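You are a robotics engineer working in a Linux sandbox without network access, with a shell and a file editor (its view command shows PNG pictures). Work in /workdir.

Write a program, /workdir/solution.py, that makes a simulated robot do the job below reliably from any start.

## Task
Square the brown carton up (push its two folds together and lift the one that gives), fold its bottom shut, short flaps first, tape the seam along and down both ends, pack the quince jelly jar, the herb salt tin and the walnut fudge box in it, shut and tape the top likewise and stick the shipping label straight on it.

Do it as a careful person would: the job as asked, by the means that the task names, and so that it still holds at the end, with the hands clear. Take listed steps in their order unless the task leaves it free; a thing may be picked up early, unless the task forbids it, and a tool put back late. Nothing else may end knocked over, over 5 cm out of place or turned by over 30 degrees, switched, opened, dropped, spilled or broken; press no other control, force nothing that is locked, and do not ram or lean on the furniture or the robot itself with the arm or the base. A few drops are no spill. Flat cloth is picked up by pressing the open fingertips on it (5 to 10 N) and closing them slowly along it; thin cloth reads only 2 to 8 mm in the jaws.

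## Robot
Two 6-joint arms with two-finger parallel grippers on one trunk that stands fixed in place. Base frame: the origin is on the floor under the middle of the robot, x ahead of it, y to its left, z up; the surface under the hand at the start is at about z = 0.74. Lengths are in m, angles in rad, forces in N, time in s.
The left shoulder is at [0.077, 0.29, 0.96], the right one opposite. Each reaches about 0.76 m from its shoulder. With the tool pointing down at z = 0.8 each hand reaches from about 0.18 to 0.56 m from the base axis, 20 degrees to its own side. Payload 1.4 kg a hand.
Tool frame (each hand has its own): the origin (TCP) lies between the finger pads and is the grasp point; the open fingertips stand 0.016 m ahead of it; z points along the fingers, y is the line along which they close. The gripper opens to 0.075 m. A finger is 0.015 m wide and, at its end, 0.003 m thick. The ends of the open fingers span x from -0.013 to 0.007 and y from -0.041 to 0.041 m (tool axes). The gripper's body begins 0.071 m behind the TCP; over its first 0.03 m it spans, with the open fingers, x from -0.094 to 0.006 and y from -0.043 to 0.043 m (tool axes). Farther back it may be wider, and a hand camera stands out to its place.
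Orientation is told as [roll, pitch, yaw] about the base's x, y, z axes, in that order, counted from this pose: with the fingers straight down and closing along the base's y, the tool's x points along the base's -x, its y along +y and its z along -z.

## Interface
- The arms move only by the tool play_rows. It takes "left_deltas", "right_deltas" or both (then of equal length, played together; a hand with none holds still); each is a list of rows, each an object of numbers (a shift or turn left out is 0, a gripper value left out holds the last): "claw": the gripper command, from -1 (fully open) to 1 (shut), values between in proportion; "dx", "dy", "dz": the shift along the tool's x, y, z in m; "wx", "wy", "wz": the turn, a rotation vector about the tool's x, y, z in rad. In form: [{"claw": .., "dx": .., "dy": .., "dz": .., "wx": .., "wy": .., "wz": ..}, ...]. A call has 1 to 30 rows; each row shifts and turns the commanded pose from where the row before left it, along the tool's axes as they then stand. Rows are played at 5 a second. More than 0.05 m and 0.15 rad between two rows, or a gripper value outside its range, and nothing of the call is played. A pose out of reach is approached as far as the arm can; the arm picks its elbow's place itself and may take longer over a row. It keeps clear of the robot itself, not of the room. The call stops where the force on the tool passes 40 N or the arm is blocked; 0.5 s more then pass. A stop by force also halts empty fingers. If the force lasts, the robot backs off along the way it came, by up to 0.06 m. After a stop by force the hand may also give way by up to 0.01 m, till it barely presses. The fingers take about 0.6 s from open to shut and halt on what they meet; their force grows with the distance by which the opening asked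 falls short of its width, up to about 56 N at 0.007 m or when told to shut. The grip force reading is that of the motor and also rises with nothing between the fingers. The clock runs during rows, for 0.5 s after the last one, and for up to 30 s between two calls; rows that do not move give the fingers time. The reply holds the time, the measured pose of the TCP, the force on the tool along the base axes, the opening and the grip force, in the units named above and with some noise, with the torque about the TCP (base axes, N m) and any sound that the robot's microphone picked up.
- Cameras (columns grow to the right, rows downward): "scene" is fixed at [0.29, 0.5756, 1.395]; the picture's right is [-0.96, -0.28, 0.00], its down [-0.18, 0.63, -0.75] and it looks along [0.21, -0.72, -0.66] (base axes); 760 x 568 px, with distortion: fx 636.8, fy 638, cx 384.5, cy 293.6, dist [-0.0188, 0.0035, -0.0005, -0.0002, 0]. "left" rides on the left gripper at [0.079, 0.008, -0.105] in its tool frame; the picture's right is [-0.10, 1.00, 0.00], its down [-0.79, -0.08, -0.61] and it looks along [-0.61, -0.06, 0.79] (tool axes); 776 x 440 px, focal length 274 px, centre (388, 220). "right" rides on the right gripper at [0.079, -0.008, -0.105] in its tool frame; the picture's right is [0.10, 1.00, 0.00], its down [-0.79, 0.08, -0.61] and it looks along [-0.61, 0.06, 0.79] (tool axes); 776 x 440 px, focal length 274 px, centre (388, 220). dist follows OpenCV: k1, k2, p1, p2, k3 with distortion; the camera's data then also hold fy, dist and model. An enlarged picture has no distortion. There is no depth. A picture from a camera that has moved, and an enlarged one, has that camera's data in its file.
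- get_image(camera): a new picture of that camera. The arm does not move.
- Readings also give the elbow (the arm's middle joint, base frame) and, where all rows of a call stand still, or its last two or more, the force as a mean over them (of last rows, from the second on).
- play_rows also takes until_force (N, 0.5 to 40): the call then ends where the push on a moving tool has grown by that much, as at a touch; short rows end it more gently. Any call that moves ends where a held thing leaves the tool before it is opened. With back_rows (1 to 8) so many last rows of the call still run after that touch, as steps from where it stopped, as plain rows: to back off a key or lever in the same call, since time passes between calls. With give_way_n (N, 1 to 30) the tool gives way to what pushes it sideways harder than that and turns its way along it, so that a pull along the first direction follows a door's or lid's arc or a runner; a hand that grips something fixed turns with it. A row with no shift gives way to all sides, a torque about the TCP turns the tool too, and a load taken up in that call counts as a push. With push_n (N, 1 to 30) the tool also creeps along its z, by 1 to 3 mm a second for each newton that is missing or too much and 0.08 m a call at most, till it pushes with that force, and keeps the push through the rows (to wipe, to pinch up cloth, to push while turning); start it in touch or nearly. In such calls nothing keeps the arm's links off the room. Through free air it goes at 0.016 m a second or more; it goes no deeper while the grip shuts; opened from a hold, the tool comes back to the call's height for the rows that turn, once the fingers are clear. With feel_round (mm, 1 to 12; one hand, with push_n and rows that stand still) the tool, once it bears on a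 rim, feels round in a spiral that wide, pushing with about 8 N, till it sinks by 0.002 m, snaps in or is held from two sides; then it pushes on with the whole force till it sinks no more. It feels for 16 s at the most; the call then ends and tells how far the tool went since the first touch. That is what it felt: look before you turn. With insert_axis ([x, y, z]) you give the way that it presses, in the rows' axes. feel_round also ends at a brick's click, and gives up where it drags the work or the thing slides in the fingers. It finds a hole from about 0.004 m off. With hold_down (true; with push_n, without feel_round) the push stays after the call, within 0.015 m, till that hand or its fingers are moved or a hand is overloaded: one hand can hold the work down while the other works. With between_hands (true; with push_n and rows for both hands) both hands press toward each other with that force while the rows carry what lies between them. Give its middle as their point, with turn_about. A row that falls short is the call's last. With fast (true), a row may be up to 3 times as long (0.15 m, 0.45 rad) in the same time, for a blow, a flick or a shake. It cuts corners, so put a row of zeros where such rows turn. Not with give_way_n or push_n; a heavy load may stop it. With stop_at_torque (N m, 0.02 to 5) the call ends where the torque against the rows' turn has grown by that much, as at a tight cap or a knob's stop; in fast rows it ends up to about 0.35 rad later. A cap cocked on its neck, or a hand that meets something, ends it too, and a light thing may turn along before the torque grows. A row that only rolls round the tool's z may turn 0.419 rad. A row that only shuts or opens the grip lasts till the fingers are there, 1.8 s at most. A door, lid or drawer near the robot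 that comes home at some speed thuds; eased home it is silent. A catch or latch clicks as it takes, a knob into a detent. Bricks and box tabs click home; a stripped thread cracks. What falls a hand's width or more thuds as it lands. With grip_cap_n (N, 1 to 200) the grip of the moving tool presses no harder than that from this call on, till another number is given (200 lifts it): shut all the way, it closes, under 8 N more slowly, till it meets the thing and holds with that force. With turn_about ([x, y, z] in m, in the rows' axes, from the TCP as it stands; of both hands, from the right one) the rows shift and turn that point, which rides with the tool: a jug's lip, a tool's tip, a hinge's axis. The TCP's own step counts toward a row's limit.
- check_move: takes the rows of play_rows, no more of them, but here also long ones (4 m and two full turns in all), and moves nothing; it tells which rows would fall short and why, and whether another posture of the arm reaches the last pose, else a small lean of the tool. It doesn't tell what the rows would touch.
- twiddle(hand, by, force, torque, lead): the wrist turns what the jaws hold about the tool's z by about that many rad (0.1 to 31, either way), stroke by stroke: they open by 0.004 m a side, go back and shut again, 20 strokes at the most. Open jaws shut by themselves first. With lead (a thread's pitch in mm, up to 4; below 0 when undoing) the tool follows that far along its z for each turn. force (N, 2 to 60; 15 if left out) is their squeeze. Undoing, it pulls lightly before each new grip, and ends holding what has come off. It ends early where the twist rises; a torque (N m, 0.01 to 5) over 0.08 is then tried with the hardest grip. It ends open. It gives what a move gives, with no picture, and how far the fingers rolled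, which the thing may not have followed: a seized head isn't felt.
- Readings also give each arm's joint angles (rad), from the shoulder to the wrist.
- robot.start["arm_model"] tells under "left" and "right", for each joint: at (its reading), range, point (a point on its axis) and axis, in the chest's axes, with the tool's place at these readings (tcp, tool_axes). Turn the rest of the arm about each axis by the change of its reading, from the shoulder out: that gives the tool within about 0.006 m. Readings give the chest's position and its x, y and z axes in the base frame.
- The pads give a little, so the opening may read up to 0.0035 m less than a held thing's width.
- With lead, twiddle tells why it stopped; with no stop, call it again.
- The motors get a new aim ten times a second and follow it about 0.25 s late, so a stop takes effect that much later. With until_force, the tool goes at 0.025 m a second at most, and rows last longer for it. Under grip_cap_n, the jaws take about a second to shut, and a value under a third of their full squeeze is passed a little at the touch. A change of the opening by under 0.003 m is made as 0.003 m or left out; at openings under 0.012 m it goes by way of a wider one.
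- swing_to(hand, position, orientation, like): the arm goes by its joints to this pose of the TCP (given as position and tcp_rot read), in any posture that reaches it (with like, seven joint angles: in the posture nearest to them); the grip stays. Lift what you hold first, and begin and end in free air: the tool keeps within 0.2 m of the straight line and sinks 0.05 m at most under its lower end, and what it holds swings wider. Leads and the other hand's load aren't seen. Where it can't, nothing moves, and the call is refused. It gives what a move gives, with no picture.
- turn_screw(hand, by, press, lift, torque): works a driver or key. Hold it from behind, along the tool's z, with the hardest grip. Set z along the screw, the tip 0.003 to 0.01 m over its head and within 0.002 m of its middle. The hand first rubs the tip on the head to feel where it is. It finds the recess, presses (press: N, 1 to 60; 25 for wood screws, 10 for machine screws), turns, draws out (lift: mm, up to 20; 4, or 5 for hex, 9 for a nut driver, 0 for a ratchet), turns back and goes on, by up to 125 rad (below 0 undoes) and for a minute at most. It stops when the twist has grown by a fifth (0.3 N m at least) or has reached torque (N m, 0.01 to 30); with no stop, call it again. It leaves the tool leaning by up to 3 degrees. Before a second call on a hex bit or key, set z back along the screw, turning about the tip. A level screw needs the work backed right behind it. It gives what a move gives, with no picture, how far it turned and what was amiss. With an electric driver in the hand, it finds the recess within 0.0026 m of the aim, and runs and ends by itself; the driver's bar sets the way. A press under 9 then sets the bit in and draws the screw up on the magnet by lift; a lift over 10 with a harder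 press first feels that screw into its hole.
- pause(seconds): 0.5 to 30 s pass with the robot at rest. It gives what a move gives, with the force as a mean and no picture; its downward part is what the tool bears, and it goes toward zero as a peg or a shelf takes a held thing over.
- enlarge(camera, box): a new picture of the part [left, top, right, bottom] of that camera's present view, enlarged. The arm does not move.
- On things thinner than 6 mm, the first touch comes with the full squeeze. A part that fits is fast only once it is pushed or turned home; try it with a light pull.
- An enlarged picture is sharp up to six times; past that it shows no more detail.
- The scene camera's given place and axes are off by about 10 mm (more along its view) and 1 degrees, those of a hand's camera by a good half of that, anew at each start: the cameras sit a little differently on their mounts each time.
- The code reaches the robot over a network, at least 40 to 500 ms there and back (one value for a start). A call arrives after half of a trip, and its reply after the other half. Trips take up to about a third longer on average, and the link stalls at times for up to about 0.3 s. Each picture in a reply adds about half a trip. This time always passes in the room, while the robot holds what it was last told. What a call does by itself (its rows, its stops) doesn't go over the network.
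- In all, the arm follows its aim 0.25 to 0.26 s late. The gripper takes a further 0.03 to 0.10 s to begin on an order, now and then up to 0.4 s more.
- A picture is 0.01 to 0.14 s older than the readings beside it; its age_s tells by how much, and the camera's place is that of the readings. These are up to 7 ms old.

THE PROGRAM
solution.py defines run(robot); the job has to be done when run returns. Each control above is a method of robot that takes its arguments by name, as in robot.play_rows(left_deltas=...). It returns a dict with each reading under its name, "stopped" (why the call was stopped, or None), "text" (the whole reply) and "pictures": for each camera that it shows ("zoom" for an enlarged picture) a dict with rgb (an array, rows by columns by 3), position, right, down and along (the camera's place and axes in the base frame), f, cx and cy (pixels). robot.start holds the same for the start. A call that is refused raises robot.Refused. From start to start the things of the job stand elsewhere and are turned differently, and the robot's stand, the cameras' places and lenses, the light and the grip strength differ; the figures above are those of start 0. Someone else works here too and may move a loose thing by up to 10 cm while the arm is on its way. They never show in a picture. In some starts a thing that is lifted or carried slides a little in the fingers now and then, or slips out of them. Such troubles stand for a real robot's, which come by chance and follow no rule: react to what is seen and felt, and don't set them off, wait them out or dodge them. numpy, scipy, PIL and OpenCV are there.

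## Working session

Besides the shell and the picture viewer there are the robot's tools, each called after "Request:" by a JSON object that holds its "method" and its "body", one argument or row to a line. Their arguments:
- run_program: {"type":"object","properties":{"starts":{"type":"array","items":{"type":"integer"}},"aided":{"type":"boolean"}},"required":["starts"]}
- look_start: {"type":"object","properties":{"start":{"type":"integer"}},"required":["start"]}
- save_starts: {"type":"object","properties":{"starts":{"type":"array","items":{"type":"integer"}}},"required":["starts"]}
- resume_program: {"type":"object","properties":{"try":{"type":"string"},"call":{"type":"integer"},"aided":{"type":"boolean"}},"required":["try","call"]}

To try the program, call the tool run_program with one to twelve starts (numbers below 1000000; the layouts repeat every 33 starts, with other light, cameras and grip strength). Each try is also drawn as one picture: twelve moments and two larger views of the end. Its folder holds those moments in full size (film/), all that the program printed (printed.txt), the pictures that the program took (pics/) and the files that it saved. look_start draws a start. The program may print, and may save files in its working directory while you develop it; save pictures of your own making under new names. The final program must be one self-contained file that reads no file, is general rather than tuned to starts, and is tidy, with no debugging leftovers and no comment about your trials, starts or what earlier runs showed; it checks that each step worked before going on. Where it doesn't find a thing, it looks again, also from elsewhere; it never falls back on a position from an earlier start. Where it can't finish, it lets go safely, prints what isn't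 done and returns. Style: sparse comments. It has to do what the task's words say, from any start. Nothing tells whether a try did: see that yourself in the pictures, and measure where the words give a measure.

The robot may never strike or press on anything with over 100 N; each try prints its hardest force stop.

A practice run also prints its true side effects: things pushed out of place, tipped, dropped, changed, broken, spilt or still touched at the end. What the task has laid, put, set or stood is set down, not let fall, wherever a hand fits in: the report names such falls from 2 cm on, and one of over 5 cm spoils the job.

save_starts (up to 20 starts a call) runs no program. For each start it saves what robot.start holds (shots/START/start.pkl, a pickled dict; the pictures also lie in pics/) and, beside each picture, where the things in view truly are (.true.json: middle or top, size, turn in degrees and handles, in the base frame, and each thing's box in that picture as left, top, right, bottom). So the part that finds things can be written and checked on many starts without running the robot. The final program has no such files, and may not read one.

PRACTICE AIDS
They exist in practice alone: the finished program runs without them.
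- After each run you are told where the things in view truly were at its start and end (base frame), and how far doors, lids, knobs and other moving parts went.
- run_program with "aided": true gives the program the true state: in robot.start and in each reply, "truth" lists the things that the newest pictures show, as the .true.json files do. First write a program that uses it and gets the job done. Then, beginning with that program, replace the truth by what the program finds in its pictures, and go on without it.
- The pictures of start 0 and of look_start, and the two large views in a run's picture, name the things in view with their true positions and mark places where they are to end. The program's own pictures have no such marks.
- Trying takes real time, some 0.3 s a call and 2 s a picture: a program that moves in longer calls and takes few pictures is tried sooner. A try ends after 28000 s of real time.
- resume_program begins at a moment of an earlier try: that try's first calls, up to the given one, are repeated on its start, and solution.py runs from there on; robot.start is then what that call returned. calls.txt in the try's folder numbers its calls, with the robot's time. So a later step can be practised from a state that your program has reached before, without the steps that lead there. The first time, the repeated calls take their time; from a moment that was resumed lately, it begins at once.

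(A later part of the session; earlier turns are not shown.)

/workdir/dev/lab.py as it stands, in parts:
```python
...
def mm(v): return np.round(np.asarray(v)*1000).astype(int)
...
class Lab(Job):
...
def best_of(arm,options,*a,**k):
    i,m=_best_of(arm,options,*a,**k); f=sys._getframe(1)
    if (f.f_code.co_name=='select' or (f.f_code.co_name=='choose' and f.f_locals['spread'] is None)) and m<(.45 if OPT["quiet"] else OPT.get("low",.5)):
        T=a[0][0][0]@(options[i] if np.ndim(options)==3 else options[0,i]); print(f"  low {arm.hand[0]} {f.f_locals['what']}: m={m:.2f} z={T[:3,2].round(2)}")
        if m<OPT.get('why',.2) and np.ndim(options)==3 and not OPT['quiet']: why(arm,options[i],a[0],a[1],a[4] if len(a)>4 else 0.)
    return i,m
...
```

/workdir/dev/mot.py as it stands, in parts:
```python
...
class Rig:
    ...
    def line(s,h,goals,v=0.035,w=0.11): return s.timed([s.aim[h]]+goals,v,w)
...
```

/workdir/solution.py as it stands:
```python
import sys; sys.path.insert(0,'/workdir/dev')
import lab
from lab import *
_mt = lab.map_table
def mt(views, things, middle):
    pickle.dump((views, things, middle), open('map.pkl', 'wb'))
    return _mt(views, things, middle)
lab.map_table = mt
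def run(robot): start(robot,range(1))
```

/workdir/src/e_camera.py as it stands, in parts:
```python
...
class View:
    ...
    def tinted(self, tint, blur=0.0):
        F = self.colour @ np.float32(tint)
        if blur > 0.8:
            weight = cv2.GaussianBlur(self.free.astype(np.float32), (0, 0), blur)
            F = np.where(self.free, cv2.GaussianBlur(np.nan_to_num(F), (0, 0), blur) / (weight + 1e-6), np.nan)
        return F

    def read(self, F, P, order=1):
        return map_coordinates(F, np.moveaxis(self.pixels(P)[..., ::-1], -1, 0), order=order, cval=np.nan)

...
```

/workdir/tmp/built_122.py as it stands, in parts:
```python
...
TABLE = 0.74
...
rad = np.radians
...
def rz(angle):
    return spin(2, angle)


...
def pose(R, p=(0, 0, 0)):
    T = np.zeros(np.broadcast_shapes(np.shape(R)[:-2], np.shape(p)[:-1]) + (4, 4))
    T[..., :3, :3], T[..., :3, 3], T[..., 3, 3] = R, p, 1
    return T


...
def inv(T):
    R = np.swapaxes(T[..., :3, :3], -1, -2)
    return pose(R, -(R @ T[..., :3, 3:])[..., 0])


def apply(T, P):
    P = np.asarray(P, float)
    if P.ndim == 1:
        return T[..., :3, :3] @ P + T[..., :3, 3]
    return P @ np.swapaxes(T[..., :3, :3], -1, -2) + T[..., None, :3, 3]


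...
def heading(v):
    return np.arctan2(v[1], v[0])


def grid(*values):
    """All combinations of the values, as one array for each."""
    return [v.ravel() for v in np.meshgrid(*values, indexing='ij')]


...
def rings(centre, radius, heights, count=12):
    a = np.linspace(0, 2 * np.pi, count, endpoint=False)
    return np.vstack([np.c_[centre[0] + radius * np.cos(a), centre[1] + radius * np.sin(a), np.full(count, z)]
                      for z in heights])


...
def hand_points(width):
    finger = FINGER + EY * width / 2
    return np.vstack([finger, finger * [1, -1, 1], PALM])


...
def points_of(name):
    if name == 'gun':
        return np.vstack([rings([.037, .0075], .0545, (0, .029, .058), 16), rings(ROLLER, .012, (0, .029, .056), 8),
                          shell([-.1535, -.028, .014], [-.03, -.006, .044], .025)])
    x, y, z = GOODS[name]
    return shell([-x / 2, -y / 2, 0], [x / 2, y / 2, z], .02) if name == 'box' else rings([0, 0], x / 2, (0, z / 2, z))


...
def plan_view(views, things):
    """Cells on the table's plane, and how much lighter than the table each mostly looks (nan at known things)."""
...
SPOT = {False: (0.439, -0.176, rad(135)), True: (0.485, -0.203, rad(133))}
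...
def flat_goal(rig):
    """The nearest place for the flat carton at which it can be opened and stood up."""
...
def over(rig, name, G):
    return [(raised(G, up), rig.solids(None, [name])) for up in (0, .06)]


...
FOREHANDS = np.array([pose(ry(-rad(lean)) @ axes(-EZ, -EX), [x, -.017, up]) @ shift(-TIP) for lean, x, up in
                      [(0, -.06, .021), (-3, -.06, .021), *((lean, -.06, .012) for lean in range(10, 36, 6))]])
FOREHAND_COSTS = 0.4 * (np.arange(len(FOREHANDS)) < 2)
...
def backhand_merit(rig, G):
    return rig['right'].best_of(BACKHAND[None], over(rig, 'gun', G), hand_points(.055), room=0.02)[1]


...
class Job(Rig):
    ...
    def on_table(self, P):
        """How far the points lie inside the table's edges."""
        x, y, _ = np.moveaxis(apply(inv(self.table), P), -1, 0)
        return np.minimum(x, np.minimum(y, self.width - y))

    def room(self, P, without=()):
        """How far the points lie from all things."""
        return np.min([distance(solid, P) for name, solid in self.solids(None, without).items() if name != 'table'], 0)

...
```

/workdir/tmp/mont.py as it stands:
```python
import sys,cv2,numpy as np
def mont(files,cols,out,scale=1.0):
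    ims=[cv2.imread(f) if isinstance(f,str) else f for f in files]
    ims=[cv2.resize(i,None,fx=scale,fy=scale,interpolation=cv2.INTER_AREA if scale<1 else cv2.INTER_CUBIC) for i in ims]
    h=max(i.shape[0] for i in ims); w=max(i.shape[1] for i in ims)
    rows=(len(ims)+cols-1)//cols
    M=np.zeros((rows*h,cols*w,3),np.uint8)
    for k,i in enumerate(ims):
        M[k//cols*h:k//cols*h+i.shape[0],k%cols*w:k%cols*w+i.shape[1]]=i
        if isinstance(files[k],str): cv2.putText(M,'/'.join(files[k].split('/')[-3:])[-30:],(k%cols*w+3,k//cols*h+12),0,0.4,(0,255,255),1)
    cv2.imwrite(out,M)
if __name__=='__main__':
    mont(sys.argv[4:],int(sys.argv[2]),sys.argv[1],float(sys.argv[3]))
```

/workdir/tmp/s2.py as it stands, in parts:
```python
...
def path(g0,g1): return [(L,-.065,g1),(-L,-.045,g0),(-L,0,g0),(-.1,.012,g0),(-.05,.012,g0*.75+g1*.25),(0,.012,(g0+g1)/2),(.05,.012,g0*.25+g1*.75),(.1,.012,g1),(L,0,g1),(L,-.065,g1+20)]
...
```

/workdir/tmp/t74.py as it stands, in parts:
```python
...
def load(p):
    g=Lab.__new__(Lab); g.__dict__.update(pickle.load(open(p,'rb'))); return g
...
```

Request:
{"method": "run_program", "body": {
  "starts": [298],
  "aided": true
}}

```text
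start 298: the program ran to its end; ended at 95 s after 45 calls; force stops 0; side effects: none; picture: runs/123_start298/film.png
truly, at the start (base frame, m): quince jelly jar middle [0.416, 0.13, 0.777], turned -100.0 degrees; brown carton inside top [0.401, -0.055, 0.816], turned -110.0 degrees; herb salt tin middle [0.387, 0.23, 0.77], turned -81.0 degrees; walnut fudge box middle [0.278, 0.198, 0.758], turned 121.0 degrees; shipping label middle [0.533, 0.115, 0.815], turned -71.0 degrees; brown carton front bottom flap middle [0.361, -0.04, 0.742], turned to 0.0 degrees (shut 90.0, open 0.0); brown carton left bottom flap middle [0.376, -0.011, 0.748], turned to 0.0 degrees (shut 90.0, open 0.0); brown carton back bottom flap middle [0.311, -0.176, 0.751], turned to 0.0 degrees (shut 90.0, open 0.0); brown carton right bottom flap middle [0.304, -0.208, 0.744], turned to -0.0 degrees (shut 90.0, open 0.0); brown carton left wall middle [0.457, -0.04, 0.748], turned to 2.0 degrees (shut 90.0, open 0.0); brown carton back wall middle [0.396, -0.207, 0.751], turned to 178.0 degrees (shut 90.0, open 0.0); brown carton right wall middle [0.384, -0.238, 0.744], turned to 2.0 degrees (shut 90.0, open 0.0); label stand middle [0.561, 0.125, 0.777], turned -71.0 degrees; brown carton left top flap middle [0.538, -0.07, 0.748], turned to 0.0 degrees (shut 90.0, open 0.0); brown carton front top flap middle [0.53, -0.102, 0.742], turned to 0.0 degrees (shut 90.0, open 0.0); brown carton back top flap middle [0.48, -0.238, 0.751], turned to 0.0 degrees (shut 90.0, open 0.0)
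truly, at the end (base frame, m): brown carton middle [0.445, -0.071, 0.742], turned -110.0 degrees; quince jelly jar middle [0.416, 0.13, 0.777], turned -100.0 degrees; brown carton inside top [0.401, -0.055, 0.816], turned -110.0 degrees; herb salt tin middle [0.387, 0.23, 0.77], turned -81.0 degrees; walnut fudge box middle [0.278, 0.198, 0.758], turned 121.0 degrees; shipping label middle [0.533, 0.115, 0.815], turned -71.0 degrees; red tape gun middle [0.393, -0.398, 0.769], turned -9.0 degrees; brown carton right wall middle [0.384, -0.238, 0.744], turned to 2.0 degrees (shut 90.0, open 0.0); brown carton back bottom flap middle [0.311, -0.176, 0.751], turned to 0.0 degrees (shut 90.0, open 0.0); brown carton back wall middle [0.396, -0.207, 0.751], turned to 178.0 degrees (shut 90.0, open 0.0); brown carton right top flap middle [0.465, -0.267, 0.744], turned to -0.0 degrees (shut 90.0, open 0.0); brown carton back top flap middle [0.48, -0.238, 0.751], turned to 0.0 degrees (shut 90.0, open 0.0)
truly, parts that move: brown carton front bottom flap turns from 90 (shut) to 0 (open) degrees: 0 at the start, 0 to 0 on the way, 0 at the end; brown carton left bottom flap turns from 90 (shut) to 0 (open) degrees: 0 at the start, 0 to 0 on the way, 0 at the end; brown carton back bottom flap turns from 90 (shut) to 0 (open) degrees: 0 at the start, 0 to 0 on the way, 0 at the end; brown carton right bottom flap turns from 90 (shut) to 0 (open) degrees: -0 at the start, -0 to -0 on the way, -0 at the end; brown carton left wall turns from 90 (shut) to 0 (open) degrees: 2 at the start, 2 to 2 on the way, 2 at the end; brown carton back wall turns from 90 (shut) to 0 (open) degrees: 178 at the start, 178 to 178 on the way, 178 at the end; brown carton right wall turns from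 90 (shut) to 0 (open) degrees: 2 at the start, 2 to 2 on the way, 2 at the end; brown carton left top flap turns from 90 (shut) to 0 (open) degrees: 0 at the start, 0 to 0 on the way, 0 at the end
```

```bash
cd /workdir && cp tmp/built_122.py solution.py && cat runs/123_start298/log.txt && cat > tmp/d298.py <<'EOF'
import sys; sys.path.insert(0,'/workdir/dev')
import lab
from lab import *
g=Lab.__new__(Lab); g.__dict__.update(pickle.load(open('/workdir/runs/123_start298/mark_s0.pkl','rb')))
rig=g
print('table',rig.table[:2,3],deg(heading(rig.table[:3,0])),rig.width, rig.things['others'].keys())
L=pickle.load(open('/workdir/dev/layouts.pkl','rb'))[1]
print('layout table',L['table'][0][:2,3],deg(heading(L['table'][0][:3,0])),L['table'][1],len(L['table'][2]))
print('offsets',deg(rig['right'].offsets))
G, points = rig.places['gun'], points_of('gun')
x, y, yaw = grid(np.arange(.24, .53, .02), np.arange(-.74, -.5, .02), rad(np.arange(0, 61, 10)))
spots = pose(rz(yaw), np.c_[x, y, 0 * x + TABLE])
P = apply(spots, points[::2])
off=(rig.on_table(apply(spots, [.03, 0, 0])) < 0.05); blocked=(rig.room(P, ['gun']).min(1) < 0.02)
print(len(spots),off.sum(),blocked.sum(),(off|blocked).sum())
busy = rings(SPOT[False], .2, [TABLE])
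busy = np.vstack([busy, apply(flat_goal(rig), [[.3, -.1, 0], [.3, 0, 0], [.26, .12, 0]])])
away = np.linalg.norm(P[:, :, None, :2] - busy[:, :2], axis=3).min((1, 2))
deep = apply(inv(rig.table), P)[..., 0].max(1)
cost = 8 * np.maximum(0, 0.1 - away) + 3 * np.maximum(0, deep - 0.45) + np.hypot(x - .37, y + .66)
cost += 99*(off|blocked)
for k in np.argsort(cost)[:150:6]:
    merit=backhand_merit(rig, spots[k]); stages = over(rig, 'gun', spots[k]) + over(rig, 'gun', G)
    print(mm([x[k],y[k]]),deg(yaw[k]).round(),cost[k].round(2),round(merit,2),rig['right'].best_of(FOREHANDS, stages, hand_points(.055), FOREHAND_COSTS))
views,things,middle=pickle.load(open('/workdir/runs/123_start298/map.pkl','rb'))
cells,light=plan_view(views,things)
im=np.uint8(np.clip(np.nan_to_num(light,nan=0)*128+128,0,255)); im=cv2.cvtColor(im,cv2.COLOR_GRAY2BGR); im[np.isnan(light)]=(255,0,0)
im=cv2.resize(im,None,fx=6,fy=6,interpolation=cv2.INTER_NEAREST)
def px(p): return tuple(int(v) for v in ((np.array(p[:2])-cells[0,0,:2])*600+3))
for T,w,c in ((rig.table,rig.width,(0,0,255)),(L['table'][0],L['table'][1],(0,255,0))):
    Q=apply(T,np.array([[.7,0,0],[0,0,0],[0,w,0],[.7,w,0]]))
    for a,b in zip(Q,Q[1:]): cv2.line(im,px(a),px(b),c,1)
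cv2.imwrite('tmp/m.png',im)
EOF
python tmp/d298.py
```

```text
  cal 0.60 0.31 [ 0.1  1.4 -0.4  2.4 -0.3  0.6] [  0   1   3  -4 -21] [ 0.1 -0.1  0.4 -5.7 -0.1 -5.9] [  0  -1   6 -14   6] flat [443 -71] -110.0 off [-2  0] -0.1
  found box [0 0] jar [-1  0] tin [-1  0] gun [0 2] label [-1  0] table [ 220 -777] 2.0 1.25 4
MARK s0 call 45
table [ 0.22  -0.777] 2.0 1.25 dict_keys([1, 2, 3, 4])
layout table [ 0.23  -0.739] 0.0 1.27 0
offsets [ 0.124 -0.075  0.446 -5.75  -0.065 -5.879]
1260 114 857 896
[ 400 -660] 60.0 0.03 -2.19 (np.int64(2), np.float64(-0.6508671644058255))
[ 400 -700] 40.0 0.05 -1.57 (np.int64(2), np.float64(-1.0802889269237967))
[ 420 -680] 50.0 0.05 -2.21 (np.int64(2), np.float64(-1.2792031352387823))
[ 420 -700] 60.0 0.06 -3.67 (np.int64(1), np.float64(-1.4746283772820057))
[ 400 -720] 40.0 0.07 -2.18 (np.int64(2), np.float64(-1.6146560872147313))
[ 440 -680] 50.0 0.07 -2.53 (np.int64(2), np.float64(-1.7013749947421146))
[ 420 -720] 40.0 0.08 -2.45 (np.int64(2), np.float64(-1.9970187485097306))
[ 440 -700] 50.0 0.08 -3.11 (np.int64(2), np.float64(-2.202745110948645))
[ 460 -660] 40.0 0.09 -1.32 (np.int64(4), np.float64(-1.2847299095708329))
[ 440 -720] 60.0 0.09 -4.57 (np.int64(1), np.float64(-2.4022964106896825))
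[ 460 -640] 50.0 0.09 -1.74 (np.int64(2), np.float64(-1.1874368471125774))
[ 420 -740] 60.0 0.09 -4.84 (np.int64(1), np.float64(-2.4379813096066814))
[ 460 -620] 50.0 0.1 -1.19 (np.int64(2), np.float64(-0.7304105206383582))
[ 440 -580] 50.0 0.11 -0.62 (np.int64(2), np.float64(0.592840482888147))
[ 460 -600] 50.0 0.11 -0.65 (np.int64(2), np.float64(-0.303902502048176))
[ 480 -660] 30.0 0.11 -0.64 (np.int64(6), np.float64(-0.7282895865485584))
[ 480 -640] 40.0 0.11 -1.12 (np.int64(5), np.float64(-1.1643738219047333))
[ 480 -700] 50.0 0.12 -3.78 (np.int64(2), np.float64(-3.0650449385653165))
[ 460 -740] 60.0 0.12 -5.48 (np.int64(1), np.float64(-3.331342808223333))
[ 460 -580] 50.0 0.12 -0.29 (np.int64(2), np.float64(0.1376752449627287))
[ 480 -720] 20.0 0.13 -1.31 (np.int64(6), np.float64(-1.4218934043665774))
[ 420 -560] 60.0 0.13 -0.64 (np.int64(2), np.float64(0.8442461796677455))
[ 500 -660] 40.0 0.13 -2.04 (np.int64(5), np.float64(-2.087848838503522))
[ 500 -680] 20.0 0.13 -0.53 (np.int64(6), np.float64(-0.6532297374741036))
[ 500 -640] 50.0 0.13 -2.5 (np.int64(2), np.float64(-2.1379475662929233))
```

View /workdir/tmp/m.png

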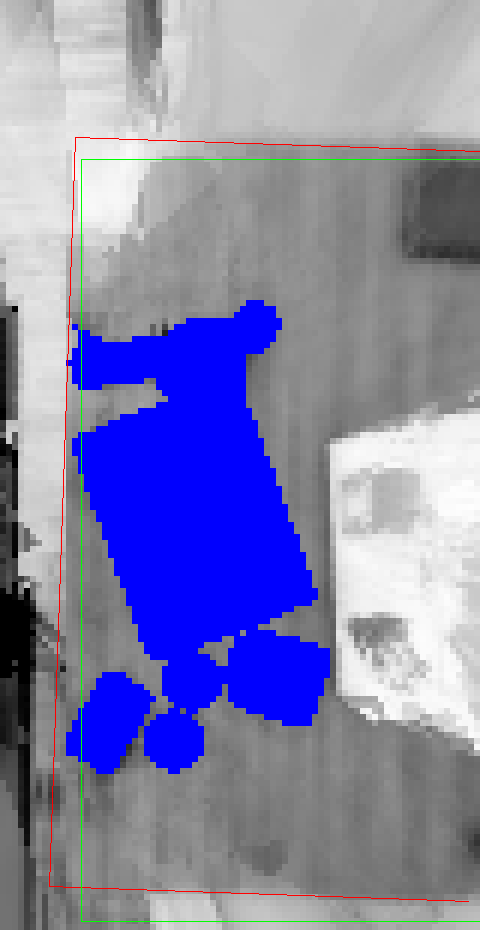

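```bash
cd /workdir && python tmp/mont.py tmp/m2.png 3 0.6 runs/123_start298/pics/0{31,34,36,39,42,45,47,50,52,55}_right.png runs/123_start298/pics/*zoom.png 2>&1 | tail -1; ls runs/123_start298/pics | grep png; cat src/f_survey.py
```

```text
000_left.png
000_right.png
000_scene.png
001_zoom.png
005_left.png
007_left.png
010_left.png
012_left.png
015_left.png
017_left.png
020_left.png
022_left.png
025_left.png
027_left.png
031_right.png
034_right.png
036_right.png
039_right.png
042_right.png
045_right.png
047_right.png
050_right.png
052_right.png
055_right.png
057_zoom.png
# ---------------------------------------------------------------- getting to know the robot and the table

ASIDE = {hand: fk(hand, np.array([-.7, -.3, 1.9, 1.1, 1.57, 0])) for hand in HANDS}
UNKNOWN = {'low': box(np.eye(4), [.2, -1, .7], [1.2, 1, .85]), 'far': box(np.eye(4), [.6, -1, .7], [1.2, 1, 1.1])}
SIGHTS = {'right': [(.45, -.17)] * 8 + [(.45, -.55)] * 2, 'left': [(.45, -.15)] * 8 + [(.45, .15)] * 2}


def survey_poses(rig, hand):
    """Postures as unlike one another as can be, from each of which the camera looks at the table."""
    q = np.random.default_rng(0).uniform([-.7, -.6, .9, -.8, .6, -1.8], [1.2, 1.1, 2.5, 1.35, 2.5, 1.8], (60000, 6))
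    T = fk(hand, q)
    q = q[(T[:, 2, 3] > 0.88) & (T[:, 0, 3] > 0.24) & (T[:, 2, 2] < -0.3)]
    chosen = []
    for target in SIGHTS[hand][::-1]:
        u, v, depth = apply(inv(fk(hand, q) @ rig[hand].lens), [*target, TABLE]).T
        good = q[(abs(u) < 0.45 * depth) & (abs(v / depth + 0.28) < 0.17) & (abs(depth - 0.37) < 0.11)][:600]
        good = good[rig[hand].clearance(good, hand_points(OPEN), rig.solids(hand), most=0.05) > 0.035]
        others = np.array(chosen or [good.mean(0)])
        chosen.append(good[np.linalg.norm((good[:, None] - others) * [2, 2, 2, 1.5, 1.5, 1], axis=2).min(1).argmax()])
    order = [ik(hand, rig[hand].aim)[0]]
    while chosen:
        order.append(chosen.pop(int(np.argmin(np.linalg.norm(np.array(chosen) - order[-1], axis=1)))))
    return fk(hand, np.array(order[1:]))


def look_around(rig):
    """Views from the hands, the joint angles read at each, and views from the scene camera."""
    views, angles, scenes = [], [], [rig.view('scene', margin=0.015)]
    rig.things['unknown'] = UNKNOWN
    rig.travel(**ASIDE, jaws=dict.fromkeys(HANDS, OPEN))
    for hand in HANDS:
        for T in survey_poses(rig, hand):
            rig.travel(**{hand: T})
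            views.append(rig.view(hand, margin=0.004))
            angles.append(rig[hand].joints())
        rig.travel(**{hand: ASIDE[hand]})
    del rig.things['unknown']
    return views, np.array(angles), scenes + [rig.view('scene', margin=0.015)]


# How far off may be: each arm's joints, its camera and its tool in a plain posture, then the flat carton.
DOUBT = np.r_[np.tile(np.r_[rad([.4, .8, .7, 4, 2, 4]), .006, .006, .009, rad([.6] * 3), .006, .006, .004,
                            rad([.8, .8, .1])], 2), 1, 1, 1]
PLAIN = np.array([0, .23, 1.58, 1.33, 1.57, 0])
FINGER_ENDS = np.array([[.007, -.0386, .016], [.007, .0386, .016]])
ROUNDS = ((15, 0), (5, 0), (3, 0), (8, .03), (6, .02), (4, .012), (2, .008), (1.2, .004), (.8, .003))


def skew(A, B, u, v):
    """By what angle the rays u and v of the cameras A and B miss each other."""
    u, v, t = (A[..., :3, :3] @ u[..., None])[..., 0], (B[..., :3, :3] @ v[..., None])[..., 0], (B - A)[..., :3, 3]
    a, b = np.cross(t, u), np.cross(t, v)
    return (a * v).sum(1) / np.sqrt((a * a + b * b).sum(1))


def matches(views):
    """Pairs of views and their rays to the same features."""
    sift, rays, looks, pairs = cv2.SIFT_create(1500, contrastThreshold=0.012), [], [], []
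    for view in views:
        mask = cv2.erode(view.free.astype(np.uint8), np.ones((13, 13)))
        spots, look = sift.detectAndCompute(cv2.cvtColor(view.rgb, cv2.COLOR_RGB2GRAY), mask)
        rays.append(view.rays(np.array([spot.pt for spot in spots]) - 0.25))
        looks.append(np.sqrt(look / look.sum(1, keepdims=True)))
    for i, j in zip(*np.triu_indices(len(views), 1)):
        unlike = 2 - 2 * looks[i] @ looks[j].T
        first, second = np.partition(unlike, 1, axis=1)[:, :2].T
        mate = unlike.argmin(1)
        sure = (first < 0.6 * second) & (unlike.argmin(0)[mate] == np.arange(len(mate)))
        u, v = rays[i][sure], rays[j][mate[sure]]
        near = np.abs(skew(views[i].T, views[j].T, u, v)) < 0.15
        u, v = u[near], v[near]
        if len(u) >= 12:
            agree = cv2.findEssentialMat(u[:, :2], v[:, :2], np.eye(3), cv2.RANSAC, .999, 1.2 / views[i].f)[1]
            if agree is not None and agree.sum() >= 10:
                pairs += [(i, j, u[k], v[k]) for k in np.flatnonzero(agree)[::1 + agree.sum() // 40]]
    need(len(pairs) > 200, 'the cameras see too little to be calibrated')
    return [np.array(column) for column in zip(*pairs)]


def fingertips(views, lens):
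    """The pixels of the two open fingertips, which are dark in all views of a hand."""
    light = np.percentile([cv2.cvtColor(view.rgb, cv2.COLOR_RGB2GRAY) for view in views], 80, axis=0)
    pixels = []
    for Y in apply(inv(lens), FINGER_ENDS):
        left, top = (Y[:2] / Y[2] * views[0].f + views[0].centre - 50).astype(int)
        patch = light[top:top + 110, left:left + 100]
        blobs = cv2.connectedComponents(np.uint8(patch < np.percentile(patch, [5, 70]).mean()))[1]
        rows, columns = np.nonzero(blobs == 1 + np.bincount(blobs[-1], minlength=2)[1:].argmax())
        pixels.append([left + columns[rows < rows.min() + 2].mean(), top + rows.min() - 0.5])
    return np.array(pixels)


def calibrate(rig, views, angles):
    """Finds the joints' offsets and the cameras' true places from features, fingertips and the flat carton."""
    i, j, u, v = matches(views)
    tips = [fingertips([view for view in views if view.camera == hand], rig[hand].lens) for hand in HANDS]

    def footing(hand, y):
        return nudge(shift(fk(hand, PLAIN)[:3, 3]), y[12:]) @ shift(-fk(hand, PLAIN + y[:6])[:3, 3])

    def cameras(x):
        return np.vstack([footing(hand, y) @ nudge(fk(hand, q + y[:6]), y[6:12]) @ rig[hand].lens
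                          for hand, q, y in zip(HANDS, np.split(angles, 2), np.split(x[:-3], 2))])

    def misses(x, sightings):
        C = cameras(x)
        parts = [skew(C[i], C[j], u, v) * views[0].f]
        for hand, y, pixels in zip(HANDS, np.split(x[:-3], 2), tips):
            Y = apply(inv(nudge(np.eye(4), y[6:12]) @ rig[hand].lens), FINGER_ENDS)
            parts += [(Y[:, :2] / Y[:, 2:] * views[0].f + views[0].centre - pixels).ravel()] * 6
        for k, P, normals in sightings:
            Y = apply(inv(C[k]) @ planar(*x[-3:]), P)
            parts.append((unit(Y) * normals).sum(1) * views[k].f)
        return np.concatenate(parts)

    def sighting(k, reach):
        P, side, _, offset = views[k].edges(*flat_carton(x[-3:])[0], reach)
        P, side, offset = (part[np.isfinite(offset)] for part in (P, side, offset))
        normals = unit(np.cross(P + side * offset[:, None] - views[k].eye, np.cross(side, P - views[k].eye)))
        return k, apply(inv(planar(*x[-3:])), P), normals @ views[k].T[:3, :3]

    x = np.zeros(len(DOUBT))
    for scale, reach in ROUNDS:
        if reach and not x[-3:].any():
            x[-3:] = find_flat(views)
        sightings = [sighting(k, reach) for k in range(len(views)) if reach]
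        for _ in range(2):
            r = misses(x, sightings)
            J = np.array([misses(x + d, sightings) - r for d in np.eye(len(x)) * 1e-6]).T / 1e-6
            w = 0.3 / (scale ** 2 + r ** 2)
            x -= np.linalg.solve(J.T @ (J * w[:, None]) + np.diag(DOUBT ** -2), J.T @ (w * r) + x / DOUBT ** 2)
        for view, T in zip(views, cameras(x)):
            view.T = T
    need(np.median(np.abs(r)) < 1, 'the cameras could not be calibrated')
    for (hand, arm), y in zip(rig.arms.items(), np.split(x[:-3], 2)):
        arm.adjust(y[:6], footing(hand, y))
        arm.mount, arm.aim = nudge(np.eye(4), y[6:12]), arm.now()
    rig.debug_cal(x, r[:len(i)], r[len(i):])
    return x[-3:]


def align_scene(views, parts, middle):
    """The correction of the scene camera's place under which the outlines of the known parts fit its views."""
    def motion(x):
        return pose(rotv(x[3:]), x[:3]) @ shift(-middle)

    def model(x):
        return [([(frame @ inv(motion(x)), *size) for frame, *size in solids], tint) for solids, tint in parts]

    x = scan(views, model, [np.r_[middle, 0, 0, 0]], 0.06, 0.006)[0]
    return inv(motion(fit(views, model, x, (.02, .02, .015, .015, .015, .02), (.012, .012, .008, .005, .003, .003))[0]))
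```

```bash
cd /workdir && cat >> tmp/d298.py <<'EOF'
for k,b in rig.things['others'].items(): print(k,[np.round(inv(b[0])[:3,3],3)]+[np.round(v,3) for v in b[1:]])
tiles=[]
for v in views:
    l=v.read(v.tinted((0,1,1),1.5),cells,0)
    Y=apply(inv(v.T),np.array([.29,-.7,TABLE])); p=Y[:2]/Y[2]*v.f+v.centre
    if Y[2]>0 and 0<p[0]<v.rgb.shape[1] and 0<p[1]<v.rgb.shape[0]:
        im=np.ascontiguousarray(v.rgb[...,::-1]); cv2.circle(im,tuple(int(a) for a in p),12,(0,0,255),1); tiles.append(cv2.resize(im,(582,330)))
print(len(tiles))
while len(tiles)%3: tiles.append(tiles[0]*0)
cv2.imwrite('tmp/m2.png',np.vstack([np.hstack(tiles[i:i+3]) for i in range(0,len(tiles),3)]))
EOF
python tmp/d298.py | tail -5; sed -n 1,175p src/e_camera.py
```

```text
1 [array([ 0.284, -0.67 ,  0.776]), array([0.036, 0.071, 0.036]), np.float64(0.0)]
2 [array([ 0.777, -0.102,  0.783]), array([0.101, 0.191, 0.095]), np.float64(0.0)]
3 [array([0.69, 0.12, 0.75]), array([0.021, 0.021, 0.01 ]), np.float64(0.0)]
4 [array([0.785, 0.16 , 0.763]), array([0.045, 0.032, 0.023]), np.float64(0.0)]
7
# ---------------------------------------------------------------- pictures

def camera_pose(data):
    u, _, v = np.linalg.svd(np.c_[data['right'], data['down'], data['along']])
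    return pose(u @ v, data['position'])


def polygon(solid):
    _, half, radius = solid
    if not radius:
        return half[:2] * [[1, 1], [-1, 1], [-1, -1], [1, -1]]
    return rings([0, 0], radius + half[0], [0], 24)[:, :2]


def pierces(solids, eye, rays):
    """Which of the rays from the eye meet a solid."""
    hit = np.zeros(len(rays), bool)
    for solid in solids:
        frame, half, _ = solid
        corners = polygon(solid)
        outward = unit(np.cross(np.c_[np.roll(corners, -1, 0) - corners, np.zeros(len(corners))], EZ))
        normals = np.vstack([outward, EZ, -EZ])
        room = np.r_[(outward[:, :2] * corners).sum(1), half[2], half[2]] - normals @ apply(frame, eye)
        slope = normals @ frame[:3, :3] @ rays.T
        t = room[:, None] / np.where(slope == 0, 1e-12, slope)
        hit |= np.where(slope < 0, t, 0).max(0) < np.where(slope >= 0, t, np.inf).min(0)
    return hit


def outline(solids, eye, spacing):
    """Points on the solids' joint outline as the eye sees it, the way out at each, and the solid it belongs to."""
    points, directions, owners = [], [], []
    for k, solid in enumerate(solids):
        flat = polygon(solid)
        low, high = (apply(inv(solid[0]), np.c_[flat, np.full(len(flat), s * solid[1][2])]) for s in (-1, 1))
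        starts = np.vstack([low, high, low])
        spans = np.vstack([np.roll(low, -1, 0), np.roll(high, -1, 0), high]) - starts
        counts = np.round(np.linalg.norm(spans, axis=1) / spacing + 0.25 * bool(solid[2])).astype(int)
        edge = np.repeat(np.arange(len(counts)), counts)
        part = (np.arange(len(edge)) - (np.cumsum(counts) - counts)[edge] + 0.5) / counts[edge]
        points.append(starts[edge] + spans[edge] * part[:, None])
        directions.append(spans[edge])
        owners.append(np.full(len(edge), k))
    P = np.vstack(points)
    side = unit(np.cross(np.vstack(directions), P - eye))
    one, other = (pierces(solids, eye, P + s * 1e-4 * side - eye) for s in (1, -1))
    keep = one != other
    return P[keep], np.where(one[:, None], -side, side)[keep], np.concatenate(owners)[keep]


class View:
    """A picture as logarithms (red over green, green over blue, lightness), without what the robot hides."""

    def __init__(self, camera, data, T, blockers):
        self.camera, self.T, self.rgb = camera, T, data['rgb']
        self.f, self.centre = data['f'], np.array([data['cx'], data['cy']]) - 0.5
        height, width = self.rgb.shape[:2]
        rows, columns = grid(np.arange(1.5, height, 4), np.arange(1.5, width, 4))
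        hidden = pierces(blockers, self.eye, self.rays(np.c_[columns, rows]) @ T[:3, :3].T)
        hidden = cv2.dilate(hidden.reshape(len(set(rows)), -1).astype(np.uint8), np.ones((3, 3)))
        self.free = cv2.resize(hidden, (width, height), interpolation=cv2.INTER_NEAREST) == 0
        red, green, blue = np.log(cv2.GaussianBlur(self.rgb.astype(np.float32), (0, 0), 0.6) + 4).transpose(2, 0, 1)
        self.colour = np.dstack([red - green, green - blue, (red + green + blue) / 3])
        self.colour[~self.free] = np.nan

    @property
    def eye(self):
        return self.T[:3, 3]

    def rays(self, pixels):
        return np.c_[(pixels - self.centre) / self.f, np.ones(len(pixels))]

    def pixels(self, P):
        Y = (P - self.eye) @ self.T[:3, :3]
        return np.where(Y[..., 2:] > 0.02, Y[..., :2] / np.maximum(Y[..., 2:], 0.02) * self.f + self.centre, -99)

    def pixel_size(self, P):
        return np.linalg.norm(P - self.eye, axis=-1) / self.f

    def tinted(self, tint, blur=0.0):
        F = self.colour @ np.float32(tint)
        if blur > 0.8:
            weight = cv2.GaussianBlur(self.free.astype(np.float32), (0, 0), blur)
            F = np.where(self.free, cv2.GaussianBlur(np.nan_to_num(F), (0, 0), blur) / (weight + 1e-6), np.nan)
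        return F

    def read(self, F, P, order=1):
        return map_coordinates(F, np.moveaxis(self.pixels(P)[..., ::-1], -1, 0), order=order, cval=np.nan)

    def edges(self, solids, tint, reach):
        """Outline points in view, their ways out, solids, and how far out the tint drops (nan where it doesn't)."""
        P, side, owner = outline(solids, self.eye, 0.006)
        if not len(P):
            return P, side, owner, np.zeros(0)
        half = np.maximum(reach / 5, 1.6 * self.pixel_size(P))[:, None, None]
        F = self.tinted(tint, 0.35 * np.median(half[:, 0, 0] / self.pixel_size(P)))
        across = np.linspace(-reach, reach, 25)
        line = P[:, None] + across[:, None] * side[:, None]
        along = unit(np.cross(side, P - self.eye))[:, None] * 0.0015
        drop = sum(self.read(F, line + k * along - half * side[:, None]) -
                   self.read(F, line + k * along + half * side[:, None]) for k in (-1, 0, 1)) / 3
        seen = np.isfinite(drop[:, 9:16]).all(1)
        drop = drop[seen]
        k = np.clip(np.nan_to_num(np.minimum(drop, 1 + drop / 9) * (1 - 0.4 * (across / reach) ** 2)).argmax(1), 3, 21)
        near = np.take_along_axis(drop, k[:, None] + np.arange(-3, 4), 1)
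        peak = np.nan_to_num(near).argmax(1)
        a, b, c = np.take_along_axis(near, np.clip(peak, 1, 5)[:, None] + np.arange(-1, 2), 1).T
        offset = across[k + peak - 3] + (a - c) / np.minimum(a - 2 * b + c, -1e-9) * reach / 24
        return P[seen], side[seen], owner[seen], np.where((b > 0.35) & (b >= a) & (b >= c), offset, np.nan)


def scan(views, model, guesses, radius, step):
    """The best of the guesses (x, y, ...), each shifted all over a disc, and how much of its outline is there.

    model(guess) lists the parts of a thing, each as its solids and the tint under which they stand out.
    """
    dx, dy = grid(*[np.arange(-round(radius / step), round(radius / step) + 1) * step] * 2)
    shifts = np.c_[dx, dy, 0 * dx][np.hypot(dx, dy) <= radius + 1e-6]
    middle = np.r_[guesses[0][:2], TABLE]
    maps = [[view.tinted(tint, 0.35 * step / view.pixel_size(middle)) for view in views]
            for _, tint in model(guesses[0])]
    best = (-1, guesses[0])
    for x in guesses:
        found, seen = 0, 25
        for (solids, _), pictures in zip(model(x), maps):
            for view, F in zip(views, pictures):
                P, side, _ = (part[::1 + len(part) // 40] for part in outline(solids, view.eye, 0.008))
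                inner, outer = (view.read(F, P + s * step * side + shifts[:, None], 0) for s in (-0.9, 0.9))
                drop = np.clip(inner - outer, -0.5, 1) - 0.6 * np.clip(np.abs(inner - outer) - 3, 0, 1)
                found, seen = found + np.nansum(drop, 1), seen + np.isfinite(drop).sum(1)
        k = np.argmax(found / seen)
        if (found / seen)[k] > best[0]:
            best = ((found / seen)[k], np.r_[x[:2] + shifts[k, :2], x[2:]])
    return best[1], best[0]


def fit(views, model, x, spread, reaches=(.012, .008, .004, .003)):
    """Fits a model's outline to the views. Returns its numbers, the share of outline found, and their errors."""
    x, first, prior = np.array(x, float), np.array(x, float), np.array(spread) ** -2.0
    for reach in reaches:
        slopes, offsets, weights = [], [], []
        for (solids, tint), *others in zip(model(x), *(model(x + d) for d in np.eye(len(x)) * 1e-5)):
            moves = [inv(np.array([s[0] for s in other])) @ np.array([s[0] for s in solids]) for other, _ in others]
            for view in views:
                P, side, owner, offset = view.edges(solids, tint, reach)
                slopes.append(np.array([((M[owner, :3, :3] @ P[..., None])[..., 0] + M[owner, :3, 3] - P) * side
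                                        for M in moves]).sum(-1).T / 1e-5)
                offsets.append(offset)
                weights.append(np.full(len(P), 0.0012 ** -2 * 8 / (30 + len(P))))
        J, offset, weight = np.vstack(slopes), np.concatenate(offsets), np.concatenate(weights)
        weight, offset = np.where(np.isfinite(offset), weight, 0), np.nan_to_num(offset, nan=1.0)
        step = np.zeros(len(x))
        for _ in range(6):
            w = weight / (1 + ((offset - J @ step) / (reach / 3 + 0.0005)) ** 2) ** 2
            H = J.T @ (J * w[:, None]) + np.diag(prior)
            step = np.linalg.solve(H, J.T @ (w * offset) + prior * (first - x))
        x = x + step
    share = (np.abs(offset - J @ step) < 0.0025).sum() / (len(offset) + 5)
    return x, share, np.sqrt(np.diag(np.linalg.inv(H)))


def view_pose(rig, hand, target, direction, distance, spread=24):
    """A free pose from which the hand's camera sees the target, beside the fingers, along about that direction."""
    arm = rig[hand]
    sight = axes(direction, [.3, .5, .1])
    sights, cost = variants(sight, (sight[:, 0], spread), (sight[:, 1], spread), weight=0.6)
    sights, cost = sights[::3], cost[::3]
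    u, v, roll = grid((-.5, 0, .5), (-.45, -.25), rad(np.arange(0, 360, 20)))
    inside = rz(roll) @ np.array([axes([a, b, 1], EX).T for a, b in zip(u, v)])
    cameras = pose(sights[:, None] @ inside, (target - sights[:, :, 2] * distance)[:, None])
    options = cameras.reshape(-1, 4, 4) @ inv(arm.mount @ arm.lens)
    cost = (cost[:, None] + abs(u) * 0.2).ravel()
    cost += 0.05 * np.abs(arm.angles(options) - arm.angles(arm.aim)).max(1) + 9 * (options[:, 0, 3] < 0.23)
    points = np.vstack([hand_points(OPEN), arm.load])
    return options[arm.select('look', options, [(np.eye(4), rig.solids(hand))], points, cost, 0.03)]
```

View /workdir/tmp/m2.png

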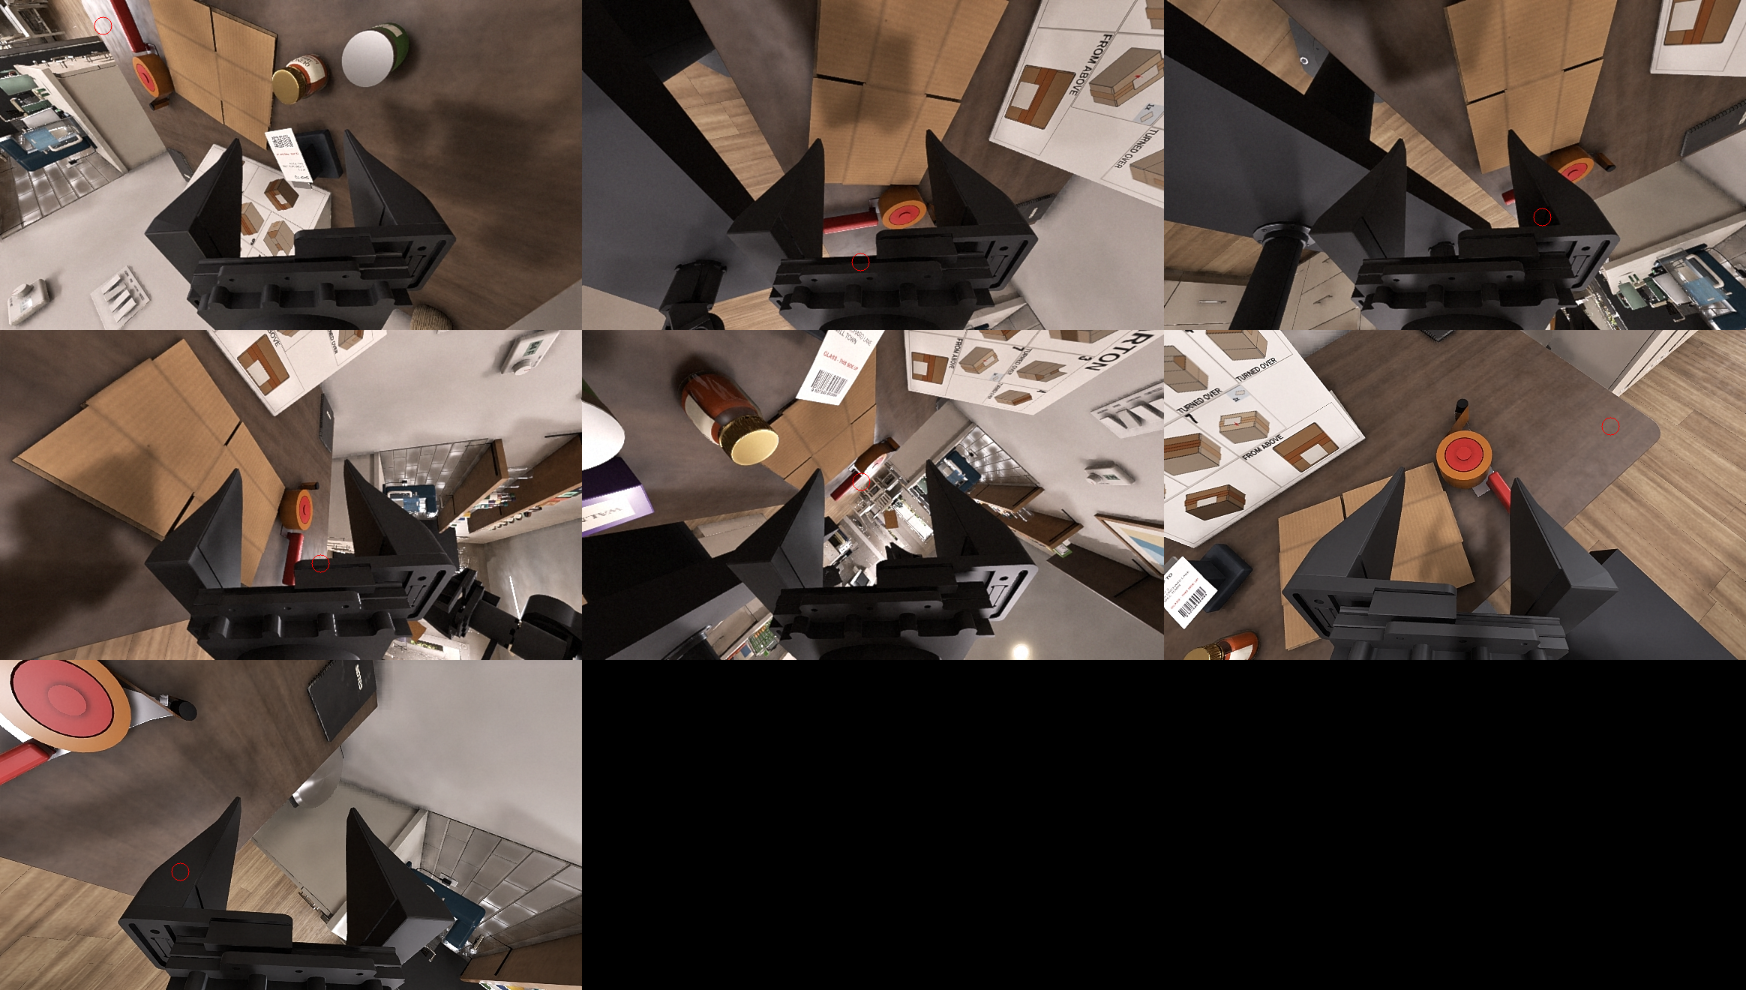

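```bash
cd /workdir; ls dev tmp | head -150; ls runs/*/ | grep pkl | sed 's/[0-9]//g' | sort | uniq -c | sort -rn | head -20; df -h . | tail -1; grep -n "layouts.pkl" -r tmp/*.py dev/*.py | head
```

```text
dev:
__pycache__
cal3.pkl
col.py
dry.py
exp.py
gun.py
kin.py
lab.py
lab_old.py
layouts.pkl
mot.py
old_037.py
old_038.py
old_044.py
old_045.py
old_051.py
old_052.py
old_053.py
old_054.py
old_058.py
old_063.py
old_066.py
vis.py
world.py

tmp:
D075.pkl
a.png
b.png
ba.py
build.py
built.py
built_088.py
built_101.py
built_104.py
built_108.py
built_113.py
built_122.py
c1.py
c2.py
c2_082_start1.pkl
c2_082_start8.pkl
c2_082_start9.pkl
c3.py
c4.py
c4_080_start5.pkl
c4_081_start12.pkl
c4_082_start1.pkl
c4_082_start11.pkl
c4_082_start4.pkl
c4_082_start6.pkl
c4_082_start8.pkl
c4_082_start9.pkl
c5.pkl
c5.py
c6.py
cal_10.pkl
cal_23.pkl
cal_24.pkl
cal_3.pkl
carve.py
carve2.py
d1.txt
d2.txt
d298.py
dall.py
dall_a.txt
dry.sh
e1.py
e100.py
e101.py
e102.py
e110.py
e111.py
e112.py
e118.py
e119.py
e120.py
e121.py
e2.py
e3.py
e4.py
e80.py
e81.py
e84.py
e85.py
e86.py
e90.py
e91.py
e92.py
e93.py
e99.py
ed.py
edge_rows.npy
ends.py
f.sh
fit.py
free_10.pkl
free_23.pkl
free_24.pkl
free_3.pkl
g1.py
g10.png
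g23.png
g24.png
g3.png
h1.py
h2.py
k.py
k1.py
k2.py
k3.py
k4.py
l2.py
lab_bak5.py
lab_solution.py
lay.py
lay2.py
layouts33.pkl
lg.py
load.log
m.png
m1.png
m2.png
mont.py
o1.py
o1.txt
o11.txt
o2.py
o2.txt
o5.txt
p1.py
p2.py
p3.py
p4.py
p5.py
p5a.txt
p5b.txt
p6.py
p7.py
pics.py
s1.py
s2.py
s3.py
s4.py
s5.py
s6.py
s7.py
showsee.py
   3840 fit_.pkl
   2494 see_.pkl
   1019 mark_s.pkl
    640 tape___-.pkl
    274 label_.pkl
    168 joints.pkl
    121 mark_short.pkl
    117 mark_ready.pkl
     96 hold_.pkl
     77 mark_half.pkl
     65 mark_stood.pkl
     27 log.pkl
     14 mark_arc.pkl
      6 mark_square.pkl
      4 survey.pkl
      3 mark_rolled.pkl
      3 mark_pinned.pkl
      3 mark_edge.pkl
      2 probe.pkl
      2 mark_stand.pkl
/dev/vda        252G   40G   42G  50% /
tmp/d298.py:7:L=pickle.load(open('/workdir/dev/layouts.pkl','rb'))[1]
tmp/lab_bak5.py:96:        L=pickle.load(open('/workdir/dev/layouts.pkl','rb'))[s.robot.n]; s.believe(Carton(L['carton'],FLAT)); s.table,s.width,s.things['others']=L['table']
tmp/lay2.py:26:pickle.dump(out,open('/workdir/dev/layouts.pkl','wb'))
tmp/synth.py:4:Ls={k:v for k,v in pickle.load(open('/workdir/dev/layouts.pkl','rb')).items() if k<33}
tmp/synth.py:25:pickle.dump(Ls,open('/workdir/dev/layouts.pkl','wb'))
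tmp/t62.py:21:L=pickle.load(open('/workdir/dev/layouts.pkl','rb'))
tmp/t77.py:5:L=pickle.load(open('/workdir/dev/layouts.pkl','rb'))
tmp/t80.py:3:Ls=pickle.load(open('/workdir/dev/layouts.pkl','rb'))
tmp/t81.py:3:Ls=pickle.load(open('/workdir/dev/layouts.pkl','rb'))
tmp/t83.py:5:Ls=pickle.load(open('/workdir/dev/layouts.pkl','rb'))
```

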